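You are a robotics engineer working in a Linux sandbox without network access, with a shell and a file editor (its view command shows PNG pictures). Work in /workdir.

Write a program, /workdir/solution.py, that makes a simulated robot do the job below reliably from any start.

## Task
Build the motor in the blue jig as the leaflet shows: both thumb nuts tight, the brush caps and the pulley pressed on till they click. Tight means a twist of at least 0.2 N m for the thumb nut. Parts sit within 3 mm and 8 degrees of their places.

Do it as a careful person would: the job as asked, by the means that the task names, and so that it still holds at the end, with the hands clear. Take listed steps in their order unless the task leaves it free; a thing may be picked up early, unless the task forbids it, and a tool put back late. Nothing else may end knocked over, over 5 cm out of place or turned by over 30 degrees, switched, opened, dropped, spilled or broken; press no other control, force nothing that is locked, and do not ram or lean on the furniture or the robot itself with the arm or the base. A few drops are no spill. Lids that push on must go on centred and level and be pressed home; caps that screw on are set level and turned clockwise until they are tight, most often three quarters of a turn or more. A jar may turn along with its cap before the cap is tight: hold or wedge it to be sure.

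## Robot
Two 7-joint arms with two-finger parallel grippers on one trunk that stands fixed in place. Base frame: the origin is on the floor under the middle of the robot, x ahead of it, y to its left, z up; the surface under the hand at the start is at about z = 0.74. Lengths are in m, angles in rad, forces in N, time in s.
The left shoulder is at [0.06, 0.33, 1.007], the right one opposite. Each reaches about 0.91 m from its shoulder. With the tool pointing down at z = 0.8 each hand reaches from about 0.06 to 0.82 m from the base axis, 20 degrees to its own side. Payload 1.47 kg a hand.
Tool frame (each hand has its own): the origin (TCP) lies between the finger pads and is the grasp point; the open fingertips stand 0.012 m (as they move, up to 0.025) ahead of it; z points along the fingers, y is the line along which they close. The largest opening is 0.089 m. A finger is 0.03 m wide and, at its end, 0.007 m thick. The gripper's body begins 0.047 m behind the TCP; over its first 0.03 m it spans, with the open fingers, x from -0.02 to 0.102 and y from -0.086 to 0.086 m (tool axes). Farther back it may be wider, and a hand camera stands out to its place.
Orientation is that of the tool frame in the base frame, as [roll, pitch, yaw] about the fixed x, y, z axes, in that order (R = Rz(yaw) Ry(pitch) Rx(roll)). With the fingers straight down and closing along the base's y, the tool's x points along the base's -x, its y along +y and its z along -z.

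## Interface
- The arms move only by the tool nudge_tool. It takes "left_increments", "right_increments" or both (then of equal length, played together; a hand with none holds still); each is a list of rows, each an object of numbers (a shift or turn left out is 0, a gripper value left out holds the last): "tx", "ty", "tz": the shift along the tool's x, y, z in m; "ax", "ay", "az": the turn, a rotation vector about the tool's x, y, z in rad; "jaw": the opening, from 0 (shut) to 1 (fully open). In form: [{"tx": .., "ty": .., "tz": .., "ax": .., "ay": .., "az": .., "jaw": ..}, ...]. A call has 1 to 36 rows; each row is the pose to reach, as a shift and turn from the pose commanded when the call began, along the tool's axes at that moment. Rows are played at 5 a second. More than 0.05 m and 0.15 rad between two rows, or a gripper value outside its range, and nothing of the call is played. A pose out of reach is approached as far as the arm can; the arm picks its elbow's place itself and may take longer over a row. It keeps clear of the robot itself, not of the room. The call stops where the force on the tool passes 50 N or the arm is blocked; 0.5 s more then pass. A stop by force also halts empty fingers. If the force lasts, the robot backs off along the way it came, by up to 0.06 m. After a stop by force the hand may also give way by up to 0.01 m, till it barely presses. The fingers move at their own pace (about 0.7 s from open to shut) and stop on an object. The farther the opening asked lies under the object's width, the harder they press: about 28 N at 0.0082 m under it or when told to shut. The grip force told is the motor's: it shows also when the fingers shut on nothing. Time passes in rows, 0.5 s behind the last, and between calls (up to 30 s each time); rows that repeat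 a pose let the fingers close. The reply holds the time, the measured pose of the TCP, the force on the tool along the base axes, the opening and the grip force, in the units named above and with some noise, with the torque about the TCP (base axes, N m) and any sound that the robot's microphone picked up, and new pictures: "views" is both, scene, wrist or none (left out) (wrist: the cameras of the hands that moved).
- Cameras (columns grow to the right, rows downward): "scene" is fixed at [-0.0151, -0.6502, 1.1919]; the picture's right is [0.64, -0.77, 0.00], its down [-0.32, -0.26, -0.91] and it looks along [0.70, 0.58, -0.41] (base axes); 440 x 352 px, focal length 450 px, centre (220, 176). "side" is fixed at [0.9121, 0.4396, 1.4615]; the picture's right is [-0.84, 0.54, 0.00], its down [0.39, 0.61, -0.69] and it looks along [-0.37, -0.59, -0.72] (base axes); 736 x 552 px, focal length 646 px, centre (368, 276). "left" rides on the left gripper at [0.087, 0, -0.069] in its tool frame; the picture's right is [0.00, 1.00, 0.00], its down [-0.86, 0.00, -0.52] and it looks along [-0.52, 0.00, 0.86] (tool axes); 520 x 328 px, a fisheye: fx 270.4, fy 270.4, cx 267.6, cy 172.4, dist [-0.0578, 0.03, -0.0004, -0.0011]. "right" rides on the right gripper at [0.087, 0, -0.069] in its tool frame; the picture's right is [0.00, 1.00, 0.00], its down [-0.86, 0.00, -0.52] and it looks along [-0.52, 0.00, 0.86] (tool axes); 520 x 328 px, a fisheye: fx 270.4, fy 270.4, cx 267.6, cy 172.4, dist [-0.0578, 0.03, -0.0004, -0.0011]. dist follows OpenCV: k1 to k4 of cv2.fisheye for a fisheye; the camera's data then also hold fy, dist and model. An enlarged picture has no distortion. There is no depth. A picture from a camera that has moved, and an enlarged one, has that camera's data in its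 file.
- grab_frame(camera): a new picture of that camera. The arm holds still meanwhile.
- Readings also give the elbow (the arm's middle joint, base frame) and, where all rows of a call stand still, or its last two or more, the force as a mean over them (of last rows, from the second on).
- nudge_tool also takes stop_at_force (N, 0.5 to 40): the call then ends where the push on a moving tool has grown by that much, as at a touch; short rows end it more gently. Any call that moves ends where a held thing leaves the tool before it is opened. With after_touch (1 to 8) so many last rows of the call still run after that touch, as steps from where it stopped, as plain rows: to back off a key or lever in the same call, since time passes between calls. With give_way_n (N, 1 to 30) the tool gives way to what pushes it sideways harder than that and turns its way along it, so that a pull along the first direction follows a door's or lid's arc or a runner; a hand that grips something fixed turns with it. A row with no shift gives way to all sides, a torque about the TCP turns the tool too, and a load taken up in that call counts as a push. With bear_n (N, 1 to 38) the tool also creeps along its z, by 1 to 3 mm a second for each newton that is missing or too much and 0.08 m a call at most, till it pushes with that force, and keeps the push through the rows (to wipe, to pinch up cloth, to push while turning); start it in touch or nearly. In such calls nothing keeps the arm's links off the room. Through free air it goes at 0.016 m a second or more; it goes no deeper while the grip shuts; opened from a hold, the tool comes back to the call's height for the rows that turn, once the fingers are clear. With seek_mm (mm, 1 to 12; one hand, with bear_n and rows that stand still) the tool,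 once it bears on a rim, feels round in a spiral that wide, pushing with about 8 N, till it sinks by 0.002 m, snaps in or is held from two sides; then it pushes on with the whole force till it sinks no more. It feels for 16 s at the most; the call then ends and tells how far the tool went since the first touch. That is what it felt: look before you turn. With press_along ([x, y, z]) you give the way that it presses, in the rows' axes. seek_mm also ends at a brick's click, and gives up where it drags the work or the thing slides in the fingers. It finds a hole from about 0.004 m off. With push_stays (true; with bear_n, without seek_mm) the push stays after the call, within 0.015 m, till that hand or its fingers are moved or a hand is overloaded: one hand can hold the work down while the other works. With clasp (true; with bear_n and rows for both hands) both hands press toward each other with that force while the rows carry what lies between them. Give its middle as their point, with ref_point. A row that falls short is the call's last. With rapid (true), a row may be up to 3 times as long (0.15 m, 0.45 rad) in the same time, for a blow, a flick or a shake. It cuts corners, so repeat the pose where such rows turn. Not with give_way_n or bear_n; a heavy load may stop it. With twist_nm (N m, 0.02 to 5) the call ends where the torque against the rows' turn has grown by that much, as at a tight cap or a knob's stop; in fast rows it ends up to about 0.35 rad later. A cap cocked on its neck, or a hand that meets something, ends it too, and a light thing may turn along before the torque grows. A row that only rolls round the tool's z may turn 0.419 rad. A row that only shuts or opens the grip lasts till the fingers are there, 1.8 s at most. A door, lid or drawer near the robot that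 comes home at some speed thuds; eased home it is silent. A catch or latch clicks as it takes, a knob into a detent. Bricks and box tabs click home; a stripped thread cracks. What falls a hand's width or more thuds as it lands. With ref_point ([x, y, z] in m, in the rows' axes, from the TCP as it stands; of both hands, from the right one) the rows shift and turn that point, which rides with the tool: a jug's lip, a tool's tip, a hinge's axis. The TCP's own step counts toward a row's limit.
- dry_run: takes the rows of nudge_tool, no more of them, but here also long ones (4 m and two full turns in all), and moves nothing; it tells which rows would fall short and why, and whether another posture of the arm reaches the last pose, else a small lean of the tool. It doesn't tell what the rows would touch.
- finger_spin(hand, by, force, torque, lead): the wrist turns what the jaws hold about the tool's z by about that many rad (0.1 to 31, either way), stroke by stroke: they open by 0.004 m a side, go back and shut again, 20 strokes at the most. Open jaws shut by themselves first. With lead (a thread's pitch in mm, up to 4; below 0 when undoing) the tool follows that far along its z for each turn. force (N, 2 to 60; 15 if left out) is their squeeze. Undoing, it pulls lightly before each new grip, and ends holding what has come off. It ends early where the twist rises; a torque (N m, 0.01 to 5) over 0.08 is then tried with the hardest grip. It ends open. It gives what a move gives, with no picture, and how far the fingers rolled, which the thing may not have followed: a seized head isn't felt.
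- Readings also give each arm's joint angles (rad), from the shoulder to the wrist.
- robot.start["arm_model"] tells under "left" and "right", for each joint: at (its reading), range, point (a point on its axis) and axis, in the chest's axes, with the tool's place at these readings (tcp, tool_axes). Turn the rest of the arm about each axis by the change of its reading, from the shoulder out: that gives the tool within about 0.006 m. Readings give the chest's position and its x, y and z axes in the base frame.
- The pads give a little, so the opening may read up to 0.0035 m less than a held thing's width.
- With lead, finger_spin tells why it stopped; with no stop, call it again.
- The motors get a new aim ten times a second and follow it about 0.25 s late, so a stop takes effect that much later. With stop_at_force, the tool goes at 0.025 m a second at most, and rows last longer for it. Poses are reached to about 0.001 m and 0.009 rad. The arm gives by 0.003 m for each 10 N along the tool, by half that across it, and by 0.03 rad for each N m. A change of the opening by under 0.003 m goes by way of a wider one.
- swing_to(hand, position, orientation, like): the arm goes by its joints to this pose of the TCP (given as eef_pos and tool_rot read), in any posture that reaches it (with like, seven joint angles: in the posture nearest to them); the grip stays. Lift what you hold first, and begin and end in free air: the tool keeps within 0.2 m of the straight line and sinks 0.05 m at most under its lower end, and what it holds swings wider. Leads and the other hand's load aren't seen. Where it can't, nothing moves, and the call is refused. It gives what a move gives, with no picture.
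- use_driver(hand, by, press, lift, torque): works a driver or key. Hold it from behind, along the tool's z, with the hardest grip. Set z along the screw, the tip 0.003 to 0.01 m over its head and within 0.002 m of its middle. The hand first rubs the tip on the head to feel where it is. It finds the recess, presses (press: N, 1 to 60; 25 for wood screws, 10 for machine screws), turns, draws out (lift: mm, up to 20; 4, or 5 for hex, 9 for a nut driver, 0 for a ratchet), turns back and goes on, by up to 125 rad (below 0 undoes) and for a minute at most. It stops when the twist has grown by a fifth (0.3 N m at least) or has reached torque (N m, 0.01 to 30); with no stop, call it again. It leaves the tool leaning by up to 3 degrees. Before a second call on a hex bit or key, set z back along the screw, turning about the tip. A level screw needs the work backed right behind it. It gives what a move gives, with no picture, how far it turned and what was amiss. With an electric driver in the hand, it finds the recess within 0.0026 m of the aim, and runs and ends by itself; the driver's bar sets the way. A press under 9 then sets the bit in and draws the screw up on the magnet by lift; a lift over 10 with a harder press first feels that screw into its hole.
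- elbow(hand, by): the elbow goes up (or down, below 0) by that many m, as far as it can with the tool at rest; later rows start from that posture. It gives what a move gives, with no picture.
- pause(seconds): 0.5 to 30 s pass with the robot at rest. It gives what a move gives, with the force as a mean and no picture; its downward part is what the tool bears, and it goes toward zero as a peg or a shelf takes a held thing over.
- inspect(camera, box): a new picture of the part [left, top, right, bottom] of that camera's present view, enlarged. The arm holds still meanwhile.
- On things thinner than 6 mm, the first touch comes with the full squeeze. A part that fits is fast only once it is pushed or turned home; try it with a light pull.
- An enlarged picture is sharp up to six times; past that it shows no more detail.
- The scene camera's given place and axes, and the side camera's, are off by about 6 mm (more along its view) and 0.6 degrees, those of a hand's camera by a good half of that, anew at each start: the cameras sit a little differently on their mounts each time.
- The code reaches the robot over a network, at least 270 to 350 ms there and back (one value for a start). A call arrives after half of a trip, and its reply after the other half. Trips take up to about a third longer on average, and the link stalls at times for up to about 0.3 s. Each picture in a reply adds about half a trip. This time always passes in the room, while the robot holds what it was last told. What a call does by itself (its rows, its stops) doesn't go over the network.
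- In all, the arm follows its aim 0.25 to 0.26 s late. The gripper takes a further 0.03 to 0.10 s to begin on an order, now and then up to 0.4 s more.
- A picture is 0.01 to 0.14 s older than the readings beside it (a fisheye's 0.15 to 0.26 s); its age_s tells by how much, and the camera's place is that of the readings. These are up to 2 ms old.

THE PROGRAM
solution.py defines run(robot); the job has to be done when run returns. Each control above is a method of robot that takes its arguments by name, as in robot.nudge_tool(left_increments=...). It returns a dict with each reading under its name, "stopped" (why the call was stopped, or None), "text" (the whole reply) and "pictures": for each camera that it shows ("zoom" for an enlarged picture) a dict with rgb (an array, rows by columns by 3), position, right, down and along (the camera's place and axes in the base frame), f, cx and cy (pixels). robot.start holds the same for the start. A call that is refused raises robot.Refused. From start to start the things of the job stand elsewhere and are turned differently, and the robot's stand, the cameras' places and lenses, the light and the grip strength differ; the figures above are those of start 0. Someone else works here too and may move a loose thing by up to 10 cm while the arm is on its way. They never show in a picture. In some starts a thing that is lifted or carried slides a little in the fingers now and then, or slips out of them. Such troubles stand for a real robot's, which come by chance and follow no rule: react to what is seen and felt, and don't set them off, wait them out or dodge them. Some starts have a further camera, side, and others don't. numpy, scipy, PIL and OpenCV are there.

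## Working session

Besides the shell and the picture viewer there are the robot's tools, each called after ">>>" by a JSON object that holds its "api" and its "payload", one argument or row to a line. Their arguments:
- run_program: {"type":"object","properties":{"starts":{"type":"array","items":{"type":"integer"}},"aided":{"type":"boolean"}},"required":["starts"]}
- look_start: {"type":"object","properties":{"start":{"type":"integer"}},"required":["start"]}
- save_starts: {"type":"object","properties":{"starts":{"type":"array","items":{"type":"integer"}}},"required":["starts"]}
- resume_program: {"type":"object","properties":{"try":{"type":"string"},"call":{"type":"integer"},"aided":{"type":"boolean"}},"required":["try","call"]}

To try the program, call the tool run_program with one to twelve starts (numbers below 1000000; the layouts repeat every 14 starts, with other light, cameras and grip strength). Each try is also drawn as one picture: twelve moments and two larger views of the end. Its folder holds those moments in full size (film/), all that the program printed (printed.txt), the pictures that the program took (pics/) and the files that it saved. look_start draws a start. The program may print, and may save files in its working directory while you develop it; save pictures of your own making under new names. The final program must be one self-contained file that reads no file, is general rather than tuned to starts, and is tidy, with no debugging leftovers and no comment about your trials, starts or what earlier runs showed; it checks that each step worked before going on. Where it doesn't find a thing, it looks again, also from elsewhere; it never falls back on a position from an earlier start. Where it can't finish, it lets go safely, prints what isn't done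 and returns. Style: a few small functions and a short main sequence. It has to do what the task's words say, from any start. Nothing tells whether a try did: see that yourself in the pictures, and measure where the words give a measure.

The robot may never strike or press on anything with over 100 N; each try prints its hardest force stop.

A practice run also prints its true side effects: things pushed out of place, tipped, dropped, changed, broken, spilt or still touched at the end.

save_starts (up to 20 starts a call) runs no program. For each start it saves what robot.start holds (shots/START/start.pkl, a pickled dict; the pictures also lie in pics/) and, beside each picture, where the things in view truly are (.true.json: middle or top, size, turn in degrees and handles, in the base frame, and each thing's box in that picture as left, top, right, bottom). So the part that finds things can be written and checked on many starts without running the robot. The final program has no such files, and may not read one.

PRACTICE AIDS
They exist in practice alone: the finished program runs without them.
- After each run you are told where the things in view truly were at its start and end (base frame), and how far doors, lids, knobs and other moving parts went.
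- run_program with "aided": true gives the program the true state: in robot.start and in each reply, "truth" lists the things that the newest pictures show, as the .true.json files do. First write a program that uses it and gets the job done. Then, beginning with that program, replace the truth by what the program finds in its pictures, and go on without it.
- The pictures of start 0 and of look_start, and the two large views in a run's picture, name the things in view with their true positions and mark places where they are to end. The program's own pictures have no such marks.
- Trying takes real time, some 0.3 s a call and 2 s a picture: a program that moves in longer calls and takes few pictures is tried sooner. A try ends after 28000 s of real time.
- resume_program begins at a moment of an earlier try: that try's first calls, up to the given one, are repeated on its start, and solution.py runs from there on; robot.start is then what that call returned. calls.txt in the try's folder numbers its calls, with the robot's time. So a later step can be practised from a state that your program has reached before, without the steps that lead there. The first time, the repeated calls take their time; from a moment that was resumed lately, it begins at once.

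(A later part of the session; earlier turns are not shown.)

>>> {"api": "run_program", "payload": {
  "starts": [35,29,33,30,32,36]
}}

```text
start 35: the program ran to its end; ended at 685 s after 255 calls; force stops 0; side effects: none; picture: runs/016_start35/film.png
truly, at the start (base frame, m): studded end bell middle [0.551, 0.042, 0.8], turned -12.0 degrees; bronze bush middle [0.617, 0.166, 0.749], turned -135.0 degrees; bronze bush middle [0.473, -0.117, 0.749], turned -114.0 degrees; oil ring middle [0.436, 0.065, 0.744], turned 129.0 degrees; oil ring middle [0.549, 0.193, 0.744], turned -24.0 degrees; field ring middle [0.702, -0.103, 0.766], turned -60.0 degrees; armature middle [0.787, 0.227, 0.757], turned 124.0 degrees; stud sleeve middle [0.699, 0.097, 0.785], turned -90.0 degrees; stud sleeve middle [0.699, 0.039, 0.785], turned -90.0 degrees; thrust collar middle [0.758, -0.359, 0.744], turned -45.0 degrees; top end bell middle [0.375, -0.096, 0.764], turned 109.0 degrees; thick washer middle [0.652, -0.384, 0.744], turned -161.0 degrees; brush cartridge middle [0.463, -0.436, 0.75], turned -89.0 degrees; thick washer middle [0.584, -0.336, 0.744], turned -79.0 degrees; brush cartridge middle [0.629, -0.146, 0.75], turned -12.0 degrees; thumb nut middle [0.591, -0.241, 0.747], turned -156.0 degrees
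truly, at the end (base frame, m): studded end bell middle [0.565, -0.094, 0.81], turned -90.0 degrees; bronze bush middle [0.459, -0.014, 0.749], turned -121.0 degrees; bronze bush middle [0.582, -0.09, 0.773], turned -65.0 degrees; oil ring middle [0.436, 0.065, 0.744], turned 129.0 degrees; oil ring middle [0.549, 0.193, 0.744], turned -24.0 degrees; field ring middle [0.702, -0.103, 0.766], turned -60.0 degrees; armature middle [0.787, 0.227, 0.757], turned 124.0 degrees; stud sleeve middle [0.699, 0.097, 0.785], turned -90.0 degrees; stud sleeve middle [0.699, 0.039, 0.785], turned -90.0 degrees; thrust collar middle [0.758, -0.359, 0.744], turned -45.0 degrees; top end bell middle [0.375, -0.096, 0.764], turned 109.0 degrees; thick washer middle [0.652, -0.384, 0.744], turned -161.0 degrees; brush cartridge middle [0.463, -0.436, 0.75], turned -89.0 degrees; thick washer middle [0.584, -0.336, 0.744], turned -79.0 degrees; brush cartridge middle [0.629, -0.146, 0.75], turned -12.0 degrees; thumb nut middle [0.591, -0.241, 0.747], turned -156.0 degrees
Looking again, as the studded end bell slipped out of the fingers.
Looking again, as the bronze bush slipped out of the fingers.
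Looking again, as no bronze bush was found that a hand can bring to its place.
Looking again, as the bronze bush does not go in.
Not done: the bronze bush did not get to its place; still to be fitted: bronze bush, oil ring, field ring, armature.

start 29: the program ran to its end; ended at 742 s after 350 calls; force stops 0; side effects: none; picture: runs/016_start29/film.png
truly, at the start (base frame, m): studded end bell middle [0.428, 0.032, 0.8], turned 12.0 degrees; bronze bush middle [0.569, 0.092, 0.749], turned 42.0 degrees; bronze bush middle [0.716, 0.007, 0.749], turned -77.0 degrees; oil ring middle [0.748, -0.166, 0.744], turned 29.0 degrees; oil ring middle [0.407, 0.191, 0.744], turned 176.0 degrees; field ring middle [0.554, 0.164, 0.766], turned -122.0 degrees; armature middle [0.536, -0.048, 0.809], turned 121.0 degrees; stud sleeve middle [0.699, 0.147, 0.785], turned -90.0 degrees; stud sleeve middle [0.699, 0.089, 0.785], turned -90.0 degrees; thrust collar middle [0.685, -0.147, 0.744], turned -108.0 degrees; top end bell middle [0.46, -0.232, 0.764], turned -61.0 degrees; thick washer middle [0.357, -0.341, 0.744], turned -86.0 degrees; brush cartridge middle [0.643, -0.241, 0.75], turned 17.0 degrees; thick washer middle [0.428, -0.037, 0.744], turned -156.0 degrees; brush cartridge middle [0.613, 0.075, 0.75], turned 123.0 degrees; thumb nut middle [0.598, -0.33, 0.747], turned 65.0 degrees
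truly, at the end (base frame, m): studded end bell middle [0.484, -0.222, 0.766], turned 173.0 degrees; bronze bush middle [0.569, 0.092, 0.749], turned 42.0 degrees; bronze bush middle [0.716, 0.007, 0.749], turned -77.0 degrees; oil ring middle [0.748, -0.166, 0.744], turned 29.0 degrees; oil ring middle [0.407, 0.191, 0.744], turned 176.0 degrees; field ring middle [0.554, 0.164, 0.766], turned -122.0 degrees; armature middle [0.699, 0.219, 0.807], turned 153.0 degrees; stud sleeve middle [0.699, 0.147, 0.785], turned -90.0 degrees; stud sleeve middle [0.699, 0.089, 0.785], turned -90.0 degrees; thrust collar middle [0.685, -0.147, 0.744], turned -108.0 degrees; top end bell middle [0.46, -0.232, 0.764], turned -61.0 degrees; thick washer middle [0.357, -0.341, 0.744], turned -86.0 degrees; brush cartridge middle [0.643, -0.241, 0.75], turned 17.0 degrees; thick washer middle [0.428, -0.037, 0.744], turned -156.0 degrees; brush cartridge middle [0.613, 0.075, 0.75], turned 123.0 degrees; thumb nut middle [0.598, -0.33, 0.747], turned 65.0 degrees
Looking again, as the studded end bell slipped out of the fingers.
Looking again, as no studded end bell was found that a hand can bring to its place.
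Not done: the studded end bell did not get to its place; still to be fitted: studded end bell, bronze bush, oil ring, field ring, armature.

start 33: the program ran to its end; ended at 966 s after 374 calls; force stops 0; side effects: none; picture: runs/016_start33/film.png
truly, at the start (base frame, m): studded end bell middle [0.381, 0.237, 0.8], turned 161.0 degrees; bronze bush middle [0.422, 0.057, 0.749], turned 12.0 degrees; bronze bush middle [0.714, 0.121, 0.749], turned -15.0 degrees; oil ring middle [0.555, 0.239, 0.744], turned -101.0 degrees; oil ring middle [0.625, 0.17, 0.744], turned -94.0 degrees; field ring middle [0.337, 0.131, 0.766], turned 53.0 degrees; armature middle [0.58, 0.044, 0.809], turned -115.0 degrees; stud sleeve middle [0.699, 0.247, 0.785], turned -90.0 degrees; stud sleeve middle [0.699, 0.189, 0.785], turned -90.0 degrees; thrust collar middle [0.647, 0.012, 0.744], turned -136.0 degrees; top end bell middle [0.429, -0.099, 0.764], turned -87.0 degrees; thick washer middle [0.69, 0.006, 0.744], turned -178.0 degrees; brush cartridge middle [0.496, -0.259, 0.75], turned -79.0 degrees; thick washer middle [0.594, -0.164, 0.744], turned 163.0 degrees; brush cartridge middle [0.622, -0.053, 0.75], turned -33.0 degrees; thumb nut middle [0.751, -0.055, 0.747], turned -50.0 degrees
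truly, at the end (base frame, m): studded end bell middle [0.563, 0.055, 0.81], turned 90.0 degrees; bronze bush middle [0.563, 0.055, 0.767], turned 40.0 degrees; bronze bush middle [0.724, 0.125, 0.749], turned -10.0 degrees; oil ring middle [0.563, 0.055, 0.764], turned -129.0 degrees; oil ring middle [0.563, 0.055, 0.772], turned -126.0 degrees; field ring middle [0.563, 0.056, 0.788], turned 22.0 degrees; armature middle [0.563, 0.056, 0.819], turned 79.0 degrees; stud sleeve middle [0.699, 0.247, 0.785], turned -90.0 degrees; stud sleeve middle [0.699, 0.189, 0.785], turned -90.0 degrees; thrust collar middle [0.647, 0.012, 0.744], turned -136.0 degrees; top end bell middle [0.429, -0.099, 0.764], turned -87.0 degrees; thick washer middle [0.69, 0.006, 0.744], turned -178.0 degrees; brush cartridge middle [0.496, -0.259, 0.75], turned -79.0 degrees; thick washer middle [0.594, -0.164, 0.744], turned 163.0 degrees; brush cartridge middle [0.622, -0.053, 0.75], turned -33.0 degrees; thumb nut middle [0.751, -0.055, 0.747], turned -50.0 degrees
Looking again, as the studded end bell slipped out of the fingers.
Looking again, as the bronze bush slipped out of the fingers.
Looking again, as the left hand was stopped in row 3 (left hand): the held thing left the tool; the commanded pose is now the measured one.
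Looking again, as the oil ring slipped out of the fingers.
Looking again, as no oil ring was found that a hand can bring to its place.
Looking again, as the oil ring is not seen at its place.
Looking again, as the oil ring is not seen at its place.
Looking again, as the oil ring is not seen at its place.
Looking again, as the field ring slipped out of the fingers.
Looking again, as the armature slipped out of the fingers.
The motor is built.

start 30: the program ran to its end; ended at 1286 s after 593 calls; force stops 0; side effects: none; picture: runs/016_start30/film.png
truly, at the start (base frame, m): studded end bell middle [0.425, 0.087, 0.8], turned 112.0 degrees; bronze bush middle [0.517, -0.183, 0.749], turned -121.0 degrees; bronze bush middle [0.688, -0.231, 0.749], turned 60.0 degrees; oil ring middle [0.54, 0.018, 0.744], turned -86.0 degrees; oil ring middle [0.78, 0.217, 0.744], turned 147.0 degrees; field ring middle [0.59, 0.09, 0.766], turned 5.0 degrees; armature middle [0.75, -0.008, 0.799], turned 77.0 degrees; stud sleeve middle [0.699, 0.097, 0.785], turned -90.0 degrees; stud sleeve middle [0.699, 0.039, 0.785], turned -90.0 degrees; thrust collar middle [0.619, -0.205, 0.744], turned -49.0 degrees; top end bell middle [0.443, -0.061, 0.764], turned 77.0 degrees; thick washer middle [0.671, -0.061, 0.744], turned -29.0 degrees; brush cartridge middle [0.552, -0.306, 0.75], turned 82.0 degrees; thick washer middle [0.427, -0.398, 0.744], turned -154.0 degrees; brush cartridge middle [0.443, -0.2, 0.75], turned 8.0 degrees; thumb nut middle [0.764, -0.336, 0.747], turned -64.0 degrees
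truly, at the end (base frame, m): studded end bell middle [0.565, -0.096, 0.81], turned 90.0 degrees; bronze bush middle [0.484, -0.124, 0.749], turned -122.0 degrees; bronze bush middle [0.564, -0.096, 0.767], turned 120.0 degrees; oil ring middle [0.565, -0.096, 0.764], turned -115.0 degrees; oil ring middle [0.563, -0.097, 0.772], turned 131.0 degrees; field ring middle [0.519, 0.137, 0.769], turned 6.0 degrees; armature middle [0.75, -0.008, 0.799], turned 77.0 degrees; stud sleeve middle [0.7, 0.097, 0.785], turned -103.0 degrees; stud sleeve middle [0.699, 0.039, 0.785], turned -90.0 degrees; thrust collar middle [0.619, -0.205, 0.744], turned -49.0 degrees; top end bell middle [0.443, -0.061, 0.764], turned 77.0 degrees; thick washer middle [0.671, -0.061, 0.744], turned -29.0 degrees; brush cartridge middle [0.552, -0.306, 0.75], turned 82.0 degrees; thick washer middle [0.427, -0.398, 0.744], turned -154.0 degrees; brush cartridge middle [0.443, -0.2, 0.75], turned 8.0 degrees; thumb nut middle [0.764, -0.336, 0.747], turned -64.0 degrees
Looking again, as the studded end bell does not go in.
Looking again, as the bronze bush slipped out of the fingers.
Looking again, as the bronze bush is not where it was.
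Looking again, as the oil ring slipped out of the fingers.
Looking again, as no oil ring was found that a hand can bring to its place.
Looking again, as the oil ring is not seen at its place.
Looking again, as the oil ring is not seen at its place.
Looking again, as the field ring slipped out of the fingers.
Looking again, as no field ring was found that a hand can bring to its place.
Not done: the field ring did not get to its place; still to be fitted: field ring, armature.

start 32: the program ran to its end; ended at 375 s after 169 calls; force stops 0; side effects: none; picture: runs/016_start32/film.png
truly, at the start (base frame, m): studded end bell middle [0.394, 0.241, 0.8], turned -91.0 degrees; bronze bush middle [0.342, 0.013, 0.749], turned -88.0 degrees; bronze bush middle [0.68, 0.032, 0.749], turned 100.0 degrees; oil ring middle [0.398, -0.003, 0.744], turned 53.0 degrees; oil ring middle [0.597, 0.253, 0.744], turned -65.0 degrees; field ring middle [0.555, 0.134, 0.766], turned -93.0 degrees; armature middle [0.701, 0.341, 0.799], turned -63.0 degrees; stud sleeve middle [0.699, 0.197, 0.785], turned -90.0 degrees; stud sleeve middle [0.699, 0.139, 0.785], turned -90.0 degrees; thrust collar middle [0.524, 0.292, 0.744], turned -15.0 degrees; top end bell middle [0.543, -0.171, 0.764], turned -56.0 degrees; thick washer middle [0.442, -0.333, 0.744], turned 176.0 degrees; brush cartridge middle [0.664, -0.231, 0.75], turned -50.0 degrees; thick washer middle [0.771, -0.289, 0.744], turned 51.0 degrees; brush cartridge middle [0.489, -0.003, 0.75], turned -4.0 degrees; thumb nut middle [0.485, 0.215, 0.747], turned 65.0 degrees
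truly, at the end (base frame, m): studded end bell middle [0.454, -0.033, 0.758], turned -69.0 degrees; bronze bush middle [0.342, 0.013, 0.749], turned -88.0 degrees; bronze bush middle [0.68, 0.032, 0.749], turned 100.0 degrees; oil ring middle [0.394, -0.005, 0.744], turned 56.0 degrees; oil ring middle [0.597, 0.253, 0.744], turned -65.0 degrees; field ring middle [0.555, 0.134, 0.766], turned -93.0 degrees; armature middle [0.701, 0.341, 0.799], turned -63.0 degrees; stud sleeve middle [0.699, 0.197, 0.785], turned -90.0 degrees; stud sleeve middle [0.699, 0.139, 0.785], turned -90.0 degrees; thrust collar middle [0.524, 0.292, 0.744], turned -15.0 degrees; top end bell middle [0.543, -0.171, 0.764], turned -56.0 degrees; thick washer middle [0.442, -0.333, 0.744], turned 176.0 degrees; brush cartridge middle [0.664, -0.231, 0.75], turned -50.0 degrees; thick washer middle [0.771, -0.289, 0.744], turned 51.0 degrees; brush cartridge middle [0.483, -0.006, 0.75], turned 6.0 degrees; thumb nut middle [0.485, 0.215, 0.747], turned 65.0 degrees
Looking again, as the studded end bell slipped out of the fingers.
Looking again, as no studded end bell was found that a hand can bring to its place.
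Not done: the studded end bell did not get to its place; still to be fitted: studded end bell, bronze bush, oil ring, field ring, armature.

start 36: the program ran to its end; ended at 693 s after 332 calls; force stops 0; side effects: none; picture: runs/016_start36/film.png
truly, at the start (base frame, m): studded end bell middle [0.535, 0.014, 0.8], turned -128.0 degrees; bronze bush middle [0.672, -0.186, 0.749], turned -171.0 degrees; bronze bush middle [0.425, -0.097, 0.749], turned -19.0 degrees; oil ring middle [0.371, 0.05, 0.744], turned 133.0 degrees; oil ring middle [0.758, 0.17, 0.744], turned -160.0 degrees; field ring middle [0.458, 0.13, 0.766], turned -84.0 degrees; armature middle [0.563, 0.162, 0.799], turned -100.0 degrees; stud sleeve middle [0.699, 0.047, 0.785], turned -90.0 degrees; stud sleeve middle [0.699, -0.011, 0.785], turned -90.0 degrees; thrust collar middle [0.537, -0.252, 0.744], turned 103.0 degrees; top end bell middle [0.429, -0.449, 0.764], turned -147.0 degrees; thick washer middle [0.753, -0.47, 0.744], turned -148.0 degrees; brush cartridge middle [0.691, -0.127, 0.75], turned -139.0 degrees; thick washer middle [0.582, -0.44, 0.744], turned -136.0 degrees; brush cartridge middle [0.659, -0.362, 0.75], turned 158.0 degrees; thumb nut middle [0.384, -0.19, 0.747], turned 153.0 degrees
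truly, at the end (base frame, m): studded end bell middle [0.673, -0.045, 0.758], turned -26.0 degrees; bronze bush middle [0.672, -0.186, 0.749], turned -171.0 degrees; bronze bush middle [0.425, -0.097, 0.749], turned -19.0 degrees; oil ring middle [0.371, 0.05, 0.744], turned 133.0 degrees; oil ring middle [0.758, 0.17, 0.744], turned -160.0 degrees; field ring middle [0.458, 0.13, 0.766], turned -84.0 degrees; armature middle [0.563, 0.162, 0.799], turned -100.0 degrees; stud sleeve middle [0.699, 0.047, 0.785], turned -90.0 degrees; stud sleeve middle [0.699, -0.011, 0.785], turned -90.0 degrees; thrust collar middle [0.537, -0.252, 0.744], turned 103.0 degrees; top end bell middle [0.429, -0.449, 0.764], turned -147.0 degrees; thick washer middle [0.753, -0.47, 0.744], turned -148.0 degrees; brush cartridge middle [0.712, -0.131, 0.75], turned -140.0 degrees; thick washer middle [0.582, -0.44, 0.744], turned -136.0 degrees; brush cartridge middle [0.659, -0.362, 0.75], turned 158.0 degrees; thumb nut middle [0.384, -0.19, 0.747], turned 153.0 degrees
Looking again, as the studded end bell slipped out of the fingers.
Looking again, as no studded end bell was found that a hand can bring to its place.
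Not done: the studded end bell did not get to its place; still to be fitted: studded end bell, bronze bush, oil ring, field ring, armature.
```

```bash
cd /workdir && ls && wc -l src/*.py && cat src/a_geom.py src/b_parts.py src/c_view.py
```

```text
build.py
cal0.py
cals.pkl
calt.py
dev.py
ed.py
ld.py
lg.sh
lib.py
lib0.py
m0.pkl
meas.py
mk.py
mock.py
mont.py
mount0.pkl
o1
o2
pics
plant.py
rect.py
runs
seats.py
shots
solution.py
src
src_012
src_old
start0
sv.py
t.py
tr.py
v
wl.py
x_drop.py
x_mot.py
x_none.py
x_survey.py
  110 src/a_geom.py
  192 src/b_parts.py
  175 src/c_view.py
  195 src/d_hand.py
  177 src/e_find.py
  173 src/f_plan.py
  207 src/g_bench.py
  294 src/h_work.py
 1523 total
"""Builds the sewing machine motor in the blue jig.

Lengths are in mm, angles in rad, poses are 4 x 4 matrices in the robot's base frame.
A part's own frame has its origin in the middle of its foot and z pointing up.
"""
import itertools
import re
from dataclasses import dataclass, replace
from functools import cache, cached_property

import cv2
import numpy as np
from scipy import ndimage
from scipy.optimize import least_squares
from scipy.spatial import ConvexHull
from scipy.spatial.transform import Rotation

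PI = np.pi
inv, norm = np.linalg.inv, np.linalg.norm


class Trouble(Exception):
    """A step did not work out."""


# ---------------------------------------------------------------- geometry

def pose(x=0.0, y=0.0, z=0.0, yaw=0.0, pitch=0.0, roll=0.0):
    matrix = np.eye(4)
    matrix[:3, :3] = Rotation.from_euler("xyz", [roll, pitch, yaw]).as_matrix()
    matrix[:3, 3] = x, y, z
    return matrix


def twist(vector):
    """The pose of a shift and a rotation vector."""
    matrix = np.eye(4)
    matrix[:3, :3] = cv2.Rodrigues(np.array(vector[3:], float))[0]
    matrix[:3, 3] = vector[:3]
    return matrix


def untwist(matrix):
    return np.r_[matrix[:3, 3], Rotation.from_matrix(matrix[:3, :3]).as_rotvec()]


def carry(matrix, points):
    return np.asarray(points) @ matrix[:3, :3].T + matrix[:3, 3]


def raised(matrix, height):
    return pose(z=height) @ matrix


def wrap(angle):
    return (angle + PI) % (2 * PI) - PI


def bearing(vector):
    return np.arctan2(vector[1], vector[0])


def apart(a, b):
    """The level distance between two poses."""
    return norm(a[:2, 3] - b[:2, 3])


def circle(radius, z, x=0.0, y=0.0):
    angles = np.linspace(0, 2 * PI, 32 if radius > 7 else 16, endpoint=False)
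    return np.c_[x + radius * np.cos(angles), y + radius * np.sin(angles), np.full(len(angles), z)]


def oblong(half_x, half_y, z, x=0.0, y=0.0):
    return np.array([[x + a * half_x, y + b * half_y, z] for a, b in ((1, 1), (-1, 1), (-1, -1), (1, -1))])


class Solid:
    """A convex body, given by its level rims from the bottom up."""

    def __init__(self, *rims):
        self.rims = rims
        self.corners = np.vstack(rims)
        self.faces = np.unique(ConvexHull(self.corners).equations.round(5), axis=0)

    def hides(self, points, eye, slack=0.0):
        """Which of the points it hides from the eye (all in its own frame)."""
        rays = eye - points
        rays /= norm(rays, axis=1)[:, None]
        outside = points @ self.faces[:, :3].T + self.faces[:, 3] + 0.05
        slope = rays @ self.faces[:, :3].T + 1e-12
        enter = np.where(slope < 0, -outside / slope, 0).max(axis=1)
        leave = np.where(slope > 0, -outside / slope, np.inf).min(axis=1)
        return leave > np.maximum(enter, slack)


def lathe(*profile, x=0.0, y=0.0):
    return Solid(*(circle(radius, z, x, y) for radius, z in profile))


def rod(radius, low, high, bevel=0.0, x=0.0, y=0.0):
    if not bevel:
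        return lathe((radius, low), (radius, high), x=x, y=y)
    return lathe((radius, low + bevel), (radius, high - bevel), (radius - bevel, high), x=x, y=y)


def block(half_x, half_y, low, high, bevel=0.0, x=0.0, y=0.0):
    rims = [oblong(half_x, half_y, z, x, y) for z in (low + bevel, high - bevel)]
    return Solid(*rims, *([oblong(half_x - bevel, half_y - bevel, high, x, y)] if bevel else []))


# ---------------------------------------------------------------- the parts

@dataclass(frozen=True)
class Hold:
    """A way to hold a part: across a width, between two heights, at a place along its x, the camera toward a yaw."""
    width: float
    low: float
    high: float
    x: float = 0.0
    yaw: float = 0.0


@dataclass(eq=False)
class Kind:
    """The shape and look of a kind of part, and how it is gripped."""
    name: str
    solids: list
    marks: list                 # further edges that show from above, such as bores
    tone: tuple = ()            # its colour, as View.tones measures it
    patch: tuple = ()           # inner radius, outer radius and height of a ring that has this colour
    holds: tuple = ()
    turns: int = 24             # how many turns about its z look alike; 24 stands for a round part
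    count: int = 1
    reversible: bool = False    # whether it is the same upside down

    def __post_init__(self):
        self.corners = np.vstack([solid.corners for solid in self.solids])
        self.height = self.corners[:, 2].max()
        self.middle = np.array([0.0, 0.0, self.height / 2])
        self.radius = norm(self.corners[:, :2], axis=1).max()
        self.size = norm(self.corners - self.middle, axis=1).max()

    @cached_property
    def toppled(self):
        """The attitudes other than upright in which it can come to rest."""
        weights = [ConvexHull(solid.corners).volume for solid in self.solids]
        centre = np.average([solid.corners[[0, -1], 2].mean() for solid in self.solids], weights=weights)
        attitudes = {}
        for spin in [pose(), pose(yaw=PI / 2)][:1 + (self.turns == 2)]:
            hull = ConvexHull(carry(spin, self.corners)[:, ::2] - [0, centre])
            for ends, (x, z, depth) in zip(hull.points[hull.simplices], hull.equations):
                back, front = np.sort(ends @ [z, -x])
                if x > -0.01 and min(-back, front) > -0.05 * depth and -0.99 < z < (0.99 if self.reversible else 2):
                    attitude = pose(pitch=np.arccos(-z)) @ spin
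                    attitudes.setdefault(tuple(attitude[2].round(2)), attitude)
        return list(attitudes.values())

    def resting(self, attitude):
        """The attitude, with the part's middle over the origin and its lowest point at z = 0."""
        lowest = min(0.0, carry(attitude, self.corners)[:, 2].min())
        return pose(*-carry(attitude, self.middle)[:2], -lowest) @ attitude


@dataclass(eq=False)
class Thing:
    kind: Kind
    place: np.ndarray

    def __iter__(self):
        return iter((self.kind, self.place))

    @property
    def middle(self):
        return carry(self.place, self.kind.middle)

    @property
    def upright(self):
        return self.place[2, 2] > 0.9

    def matches(self, other, distance, angle):
        """Whether it is the same kind of thing, within a distance and an angle of a pose that looks like the other's."""
        x, _, z = np.diag(inv(other.place) @ self.place)[:3]
        alike = min(abs(z) if self.kind.reversible else z, abs(x) if self.kind.turns == 2 else 1.0)
        return other.kind is self.kind and norm(other.middle - self.middle) < distance and alike > np.cos(angle)


STUD, BRUSH = 46.0, 40.5
BOTH = (-1, 1)
BLACK, WHITE, GREY = (-0.9, 0.14, -0.15), (0.43, 0.13, -0.1), (0.15, 0.14, -0.14)
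RED, BLUE, NAVY, BROWN = (-0.3, 0.75, -0.03), (-0.1, -0.22, -0.44), (-0.2, -0.04, -0.38), (-0.66, 0.57, 0.12)
BRASS, BRONZE, COPPER, WOOD = (-0.43, 0.35, 0.78), (-0.45, 0.47, 0.38), (-0.7, 0.62, 0.42), (0.0, 0.37, 0.26)


def ring_kind(name, radius, bore, tone, count):
    return Kind(name, [rod(radius, 0, 8, 0.8)], [circle(bore, 7.2), circle(bore + 0.8, 8)],
                tone, (bore + 0.5, radius - 0.5, 7), [Hold(2 * radius, 1.7, 8)], count=count, reversible=True)


JIG = Kind("jig", [block(65, 42, 0, 10, 0.9)],
           [circle(3.9, 10, 57 * a, 34 * b) for a in BOTH for b in BOTH], NAVY, (0, 70, 7), turns=2)
SOCKET = Kind("socket", [rod(19, 5, 24, 1)], [circle(4.6, 23), circle(5.6, 24)], WOOD, (6, 18, 20))
STUDDED_BELL = Kind(
    "studded end bell",
    [rod(29, 0.6, 17.4), Solid(*(np.vstack([circle(7.5, z, STUD)[np.r_[24:32, 0:9]], circle(7.5, z, -STUD)[8:25]])
                                 for z in (0.5, 9.7)))]
    + [lathe((3, 10), (3, 118.5), (1.8, 120), x=STUD * side) for side in BOTH],
    [circle(25.5, 17.7), circle(11.7, 17), circle(8.5, 17)], BLACK, (13, 28, 14),
    [Hold(6, 88, 120, STUD * side, PI / 2) for side in BOTH], turns=2)
TOP_BELL = Kind(
    "top end bell",
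    [rod(29, 0, 39, 0.6), rod(12, 38, 49, 1)] + [solid for side in BOTH for solid in (
        rod(8, 31, 39, x=STUD * side), block(6.5, 7.5, 31, 39, x=34.5 * side),
        block(9.3, 11.3, 6, 21.7, y=BRUSH * side))],
    [circle(8.5, 48)] + [mark for side in BOTH for mark in (
        circle(4.1, 39, STUD * side), oblong(6.6, 8.6, 21.7, y=BRUSH * side))], BLACK, (13, 28, 36),
    [Hold(58, 24, 39)], turns=2)
BUSH = Kind("bronze bush", [rod(8, 0.5, 9), rod(11, 9, 18, 1)], [circle(4.4, 17), circle(5.6, 18)],
            BRONZE, (4, 10, 14), [Hold(22, 11.3, 18)], count=2)
OIL_RING = ring_kind("oil ring", 17.5, 12.6, WHITE, 2)
COLLAR = ring_kind("thrust collar", 9, 4.5, RED, 1)
WASHER = ring_kind("thick washer", 9, 3.6, BLUE, 2)
FIELD_RING = Kind("field ring", [rod(29, 6, 46, 0.6), rod(24.5, 0, 52, 1.5)], [circle(18.7, 50.5), circle(20, 52)],
                  COPPER, (19, 24, 52), [Hold(58, 20, 46)], reversible=True)
ARMATURE = Kind(
    "armature",
    [rod(4, 0, 118, 1), lathe((10, 14), (15, 19), (15, 22)), lathe((16.5, 22), (17.2, 22.7), (17.2, 47.3), (16.5, 48)),
     lathe((15, 48), (15, 51), (10, 56)), rod(10, 55, 72, 0.8)], [],
    COPPER, (0, 10, 64), [Hold(20, 57.5, 72), Hold(34.5, 24, 46)])
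SLEEVE = Kind("stud sleeve", [rod(6.5, 0, 79, 0.8)], [circle(3.6, 78.2), circle(4.4, 79)],
              BRASS, (0, 6, 64), [Hold(13, 55, 79)], count=2, reversible=True)
NUT = Kind("thumb nut", [rod(12.6, 4, 15), rod(9, 0, 4)], [circle(3.35, 15)],
           BRASS, (4, 12, 14), [Hold(26, 6, 15)], count=2)
CARTRIDGE = Kind("brush cartridge", [block(8, 6, 0, 20, 0.8)], [],
                 BRASS, (0, 6, 14), [Hold(12, 12, 20), Hold(16, 12, 20, yaw=PI / 2)], turns=2, count=2)
CAP = Kind("brush cap", [block(11.3, 9.3, 0, 14, 0.8)], [],
           BROWN, (0, 9, 7), [Hold(18.6, 2, 14), Hold(22.6, 2, 14, yaw=PI / 2)], turns=2, count=2)
PULLEY = Kind("pulley", [lathe((12, 0), (12, 3), (8, 7)), rod(8, 7, 9), lathe((8, 9), (12, 13), (12, 16))], [],
              GREY, (0, 11, 14), [Hold(24, 1.7, 16)])
PARTS = [STUDDED_BELL, TOP_BELL, FIELD_RING, SLEEVE, OIL_RING, NUT, BUSH, CARTRIDGE, CAP, COLLAR, WASHER, PULLEY,
         ARMATURE]

# The upper ends of what parts are slipped over or into, with the origin at the top.
STUD_TIP = Kind("stud", [lathe((3, -20), (3, -1.5), (1.8, 0))], [])
STUD_TIPS = Kind("studs", [lathe((3, 100), (3, 118.5), (1.8, 120), x=STUD * side) for side in BOTH], [], turns=2)
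SHAFT_TIP = Kind("shaft", [rod(4, -20, 0, 1)], [])
BOX_TOP = Kind("brush box", [block(11.3, 9.3, -16, -0.3)], [oblong(8.6, 6.6, -0.3)])
CARTRIDGE_TOP = Kind("cartridge", [block(8, 6, -20, 0, 0.8)], [])
SOCKET_TOP = Kind("socket", [rod(19, -19, 0, 1)], [circle(4.6, -1), circle(5.6, 0)])


@dataclass(eq=False)
class Seat:
    """A place for a part, and the way down to it."""
    kind: Kind
    place: np.ndarray
    entry: float = 0.0      # how high over its place the part meets another one
    guide: Kind = None      # what it meets there
    short: float = 0.0      # the last bit of the way, over which it drops, is screwed or is pressed

    @property
    def in_motor(self):
        return self.entry > 0 and self.guide is not SOCKET_TOP

    @property
    def snaps(self):
        return self.in_motor and self.kind in (CAP, PULLEY)

    @property
    def most_lean(self):
        """How far the hand may lean here: a leaning hand holds a small part only by the corner of its pads."""
        return 0.2 if self.snaps else 0.55 if self.in_motor and self.kind.height < 30 else 1.42

    @cached_property
    def release(self):
        """Where the part is when the fingers let go."""
        return raised(self.place, self.short) if self.short and not self.snaps else self.place

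    def filled(self, motor):
        """The part as it is once it has been put here; a nut then still has its thread to go."""
        return Thing(self.kind, motor @ (self.release if self.kind is NUT else self.place))


# The leaflet's steps, with the places in the frame of the motor.
LEAFLET = [
    Seat(STUDDED_BELL, pose(), 20),
    Seat(BUSH, pose(z=8), 10),
    Seat(OIL_RING, pose(z=10), 16, short=8),
    Seat(FIELD_RING, pose(z=12), 8),
    Seat(ARMATURE, pose(z=10), 38),
    Seat(COLLAR, pose(z=82), 46, SHAFT_TIP),
    *(Seat(SLEEVE, pose(STUD * side, 0, 10), 110, STUD_TIP) for side in BOTH),
    Seat(TOP_BELL, pose(z=58), 34),
    Seat(OIL_RING, pose(z=97), 10),
    Seat(BUSH, pose(z=97), 31, SHAFT_TIP),
    *(Seat(WASHER, pose(STUD * side, 0, 97), 23, STUD_TIP) for side in BOTH),
    *(Seat(NUT, pose(STUD * side, 0, 105), 15, STUD_TIP, short=6) for side in BOTH),
    *(Seat(CARTRIDGE, pose(0, BRUSH * side, 70, PI / 2), 10, BOX_TOP) for side in BOTH),
    *(Seat(CAP, pose(0, BRUSH * side, 80, PI / 2), 10, CARTRIDGE_TOP, short=8) for side in BOTH),
    Seat(PULLEY, pose(z=118), 10, SHAFT_TIP, short=1.5),
]


# ---------------------------------------------------------------- pictures

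def camera_pose(picture):
    matrix = pose(*1000 * np.array(picture["position"]))
    matrix[:3, :3] = Rotation.from_matrix(np.array([picture[k] for k in ("right", "down", "along")]).T).as_matrix()
    return matrix


class View:
    """A picture with its camera, and with the gripper that may stand in it."""

    def __init__(self, picture, camera, tool=None, opening=0.0):
        self.rgb = np.asarray(picture["rgb"], np.float32)
        self.size = np.array(self.rgb.shape[1::-1])
        self.focal, self.centre = picture["f"], np.array([picture["cx"], picture["cy"]]) - 0.5
        self.fisheye = picture["dist"] if picture.get("model") == "fisheye" else None
        self.camera, self.tool = camera, tool
        self.fingers = [block(half_x, half_y, back, front, x=x, y=y)
                        for x, y, half_x, half_y, back, front in (finger_boxes(opening) if tool is not None else ())]

    def pixels(self, local):
        if self.fisheye is None:
            return self.centre + self.focal * local[:, :2] / np.maximum(local[:, 2:], 1.0)
        radius = np.hypot(local[:, 0], local[:, 1]) + 1e-9
        angle = np.minimum(np.arctan2(radius, local[:, 2]), 1.5)
        bent = angle * np.polyval([*self.fisheye[::-1], 1.0], angle ** 2)
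        return self.centre + self.focal * local[:, :2] * (bent / radius)[:, None]

    def project(self, points):
        return self.pixels(carry(inv(self.camera), points))

    def colours(self, pixels):
        """The picture's colours at a table of pixel places."""
        return cv2.remap(self.rgb, pixels.astype(np.float32), None, cv2.INTER_LINEAR, borderMode=cv2.BORDER_REPLICATE)

    def frames(self, pixels):
        inside = np.all((pixels > 3) & (pixels < self.size - 4), axis=1)
        return inside if self.fisheye is None else inside & (norm(pixels - self.centre, axis=1) < 0.93 * self.focal)

    def shows(self, points, things=(), slack=0.3):
        """Which points are in the picture, and behind neither the fingers nor the things (kind, pose)."""
        seen = self.frames(self.project(points))
        screens = [(solid, place) for kind, place in things for solid in kind.solids]
        for solid, place in screens + [(solid, self.tool) for solid in self.fingers]:
            back = inv(place)
            seen[seen] = ~solid.hides(carry(back, points[seen]), carry(back, self.camera[:3, 3]),
                                      np.broadcast_to(slack, len(points))[seen])
        return seen

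    @cached_property
    def tones(self):
        """Brightness, red over green and green over blue, each against the green table; nan on the fingers."""
        tones = np.log(self.rgb + 8) @ np.float32([[1 / 3, 1, 0], [1 / 3, -1, 1], [1 / 3, 0, -1]])
        lit = tones[self.rgb.min(axis=2) >= min(50, np.median(self.rgb.min(axis=2)))]
        green = lit[:, 2] - lit[:, 1]
        tones -= np.median(lit[green >= np.median(green)], axis=0)
        hidden = np.zeros(tones.shape[:2], np.uint8)
        for solid in self.fingers:
            cv2.fillConvexPoly(hidden, cv2.convexHull(self.project(carry(self.tool, solid.corners)).astype(np.int32)), 1)
        tones[cv2.dilate(hidden, np.ones((9, 9))) > 0] = np.nan
        return tones

    def scale(self, point):
        """Pixels to the mm at a point."""
        local = carry(inv(self.camera), point)
        return self.focal / (local[2] if self.fisheye is None else norm(local))


def outline(view, kind, place, others=()):
    """Points on the edges that the view should show of a part (in its own frame), with their normals in the picture."""
    pieces = [(rim, np.roll(rim, -1, axis=0), 0.3) for solid in kind.solids for rim in solid.rims]
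    if carry(inv(place), view.camera[:3, 3])[2] > kind.height:
        pieces += [(mark, np.roll(mark, -1, axis=0), 3.0) for mark in kind.marks]
    for solid in kind.solids:
        hull = cv2.convexHull(view.project(carry(place, solid.corners)).astype(np.float32), returnPoints=False)[:, 0]
        a, b = solid.corners[hull], solid.corners[np.roll(hull, -1)]
        flanks = abs(a[:, 2] - b[:, 2]) > 2
        pieces.append((a[flanks], b[flanks], 0.3))
    begin, end = (np.vstack([piece[k] for piece in pieces]) for k in (0, 1))
    slack = np.concatenate([np.full(len(piece[0]), piece[2]) for piece in pieces])
    lengths = norm(end - begin, axis=1)
    steps = (np.arange(600) + 0.5) * lengths.sum() / 600
    index = np.searchsorted(np.cumsum(lengths), steps)
    along = (end - begin)[index] / lengths[index, None]
    points = end[index] - along * (np.cumsum(lengths)[index] - steps)[:, None]
    seen = view.shows(carry(place, points), [(kind, place), *others], slack[index])
    points, along = points[seen], along[seen]
    tangents = view.project(carry(place, points + 0.1 * along)) - view.project(carry(place, points))
    return points, tangents[:, ::-1] * [1, -1] / (norm(tangents, axis=1)[:, None] + 1e-12)


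class Edges:
    """What a view shows across the expected edges of a part, up to a span to either side."""

    def __init__(self, view, kind, place, span, others=()):
        self.view = view
        self.points, self.normals = outline(view, kind, place, others)
        if len(self.points) < 20:
            return
        self.scale = view.scale(carry(place, kind.middle))
        self.step = max(0.5, span * self.scale / 16)
        self.half = int(span * self.scale / self.step) + 5
        self.spots = view.project(carry(place, self.points))
        across = self.step * np.arange(-self.half, self.half + 1)
        shades = np.log(view.colours(self.spots[:, None] + self.normals[:, None] * across[:, None]) + 25)
        slope = norm(ndimage.gaussian_filter1d(shades, 1.3, axis=1, order=1, mode="nearest"), axis=2)
        self.strength = slope / (slope + 0.06)

    def shift(self, place, camera=None):
        """How many pixels each point moves along its normal for another pose of the part or the camera."""
        local = carry(inv(self.view.camera if camera is None else camera) @ place, self.points)
        return np.sum((self.view.pixels(local) - self.spots) * self.normals, axis=1)

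    def nearest(self):
        """For each point, how many pixels off the nearest clear edge lies, and how strong that is."""
        left, middle, right = self.strength[:, :-2], self.strength[:, 1:-1], self.strength[:, 2:]
        offsets = np.arange(1 - self.half, self.half) + (right - left) / (4 * middle - 2 * left - 2 * right + 1e-9)
        peaks = np.where((middle > left) & (middle >= right), middle, 0.0)
        best = np.arange(len(peaks)), np.argmax(peaks / (1 + (offsets / 4) ** 2), axis=1)
        return np.where(peaks[best] > 0, offsets[best] * self.step, 99.0), peaks[best]


ON_TABLE, SHIFTS, UPRIGHT = np.eye(6)[[0, 1, 5]], np.eye(6)[:3], np.eye(6)[[0, 1, 2, 5]]


def fit(views, kind, place, ways=ON_TABLE, spans=(4.0, 1.5, 0.6), others=()):
    """Lays a part's edges on those in the views, by shifts and turns about its middle (rows of ways).

    Returns the pose, and the share of its edges that the views bear out.
    """
    if kind.turns > 2:
        ways = ways[abs(ways[:, 3:] @ place[:3, 2]) < 0.9]
    ways = ways / [1, 1, 1, kind.size, kind.size, kind.size]

    def moved(amounts):
        centre = pose(*carry(place, kind.middle))
        return centre @ twist(amounts @ ways) @ inv(centre) @ place

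    for span in spans:
        found = [edges for view in views if len((edges := Edges(view, kind, place, span, others)).points) >= 20]
        if not found:
            return place, 0.0
        slopes = [np.array([edges.shift(moved(0.1 * way)) / 0.1 for way in np.eye(len(ways))]) for edges in found]
        trials = np.array(list(itertools.product(np.linspace(-span, span, 17 - 2 * len(ways)), repeat=len(ways))))
        merit = 0.0
        for edges, slope in zip(found, slopes):
            columns = np.clip(np.rint(trials @ slope / edges.step).astype(int) + edges.half, 0, 2 * edges.half)
            merit = merit + edges.strength[np.arange(len(edges.points)), columns].sum(axis=1)
        place = moved(trials[np.argmax(merit)])
    found = [edges for view in views if len((edges := Edges(view, kind, place, 0.4, others)).points) >= 20]
    if not found:
        return place, 0.0
    slope = np.hstack([[edges.shift(moved(0.1 * way)) / 0.1 for way in np.eye(len(ways))] for edges in found]).T
    offsets, strength = np.hstack([edges.nearest() for edges in found])
    play = np.concatenate([np.full(len(edges.points), max(1.0, 0.3 * edges.scale)) for edges in found])
    amounts = np.zeros(len(ways))
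    for _ in range(6):
        weights = strength / (1 + ((offsets - slope @ amounts) / play) ** 2) ** 2
        amounts = np.linalg.solve(slope.T * weights @ slope + 0.1 * np.eye(len(ways)), slope.T @ (weights * offsets))
    return moved(amounts), np.mean((abs(offsets - slope @ amounts) < play) & (strength > 0.2))


def fit_leaning(views, kind, place, others):
    """The same for a part that may lean any way."""
    hits = []
    for share in (0.0, 0.15, 0.45):
        guess = place
        for span in (share * kind.size + 2, share * kind.size / 3 + 1):
            lever = guess[:3, 2] * (kind.middle[2] - kind.patch[2]) / kind.size
            turns = np.array([[*np.cross(axis, lever), *axis] for axis in guess[:3, :3].T])
            guess = fit(views, kind, fit(views, kind, guess, turns, (span,), others)[0], SHIFTS, (4,), others)[0]
        hits.append(fit(views, kind, guess, np.eye(6), (2.5, 1.2, 0.6), others))
    return max(hits, key=lambda hit: hit[1])
```

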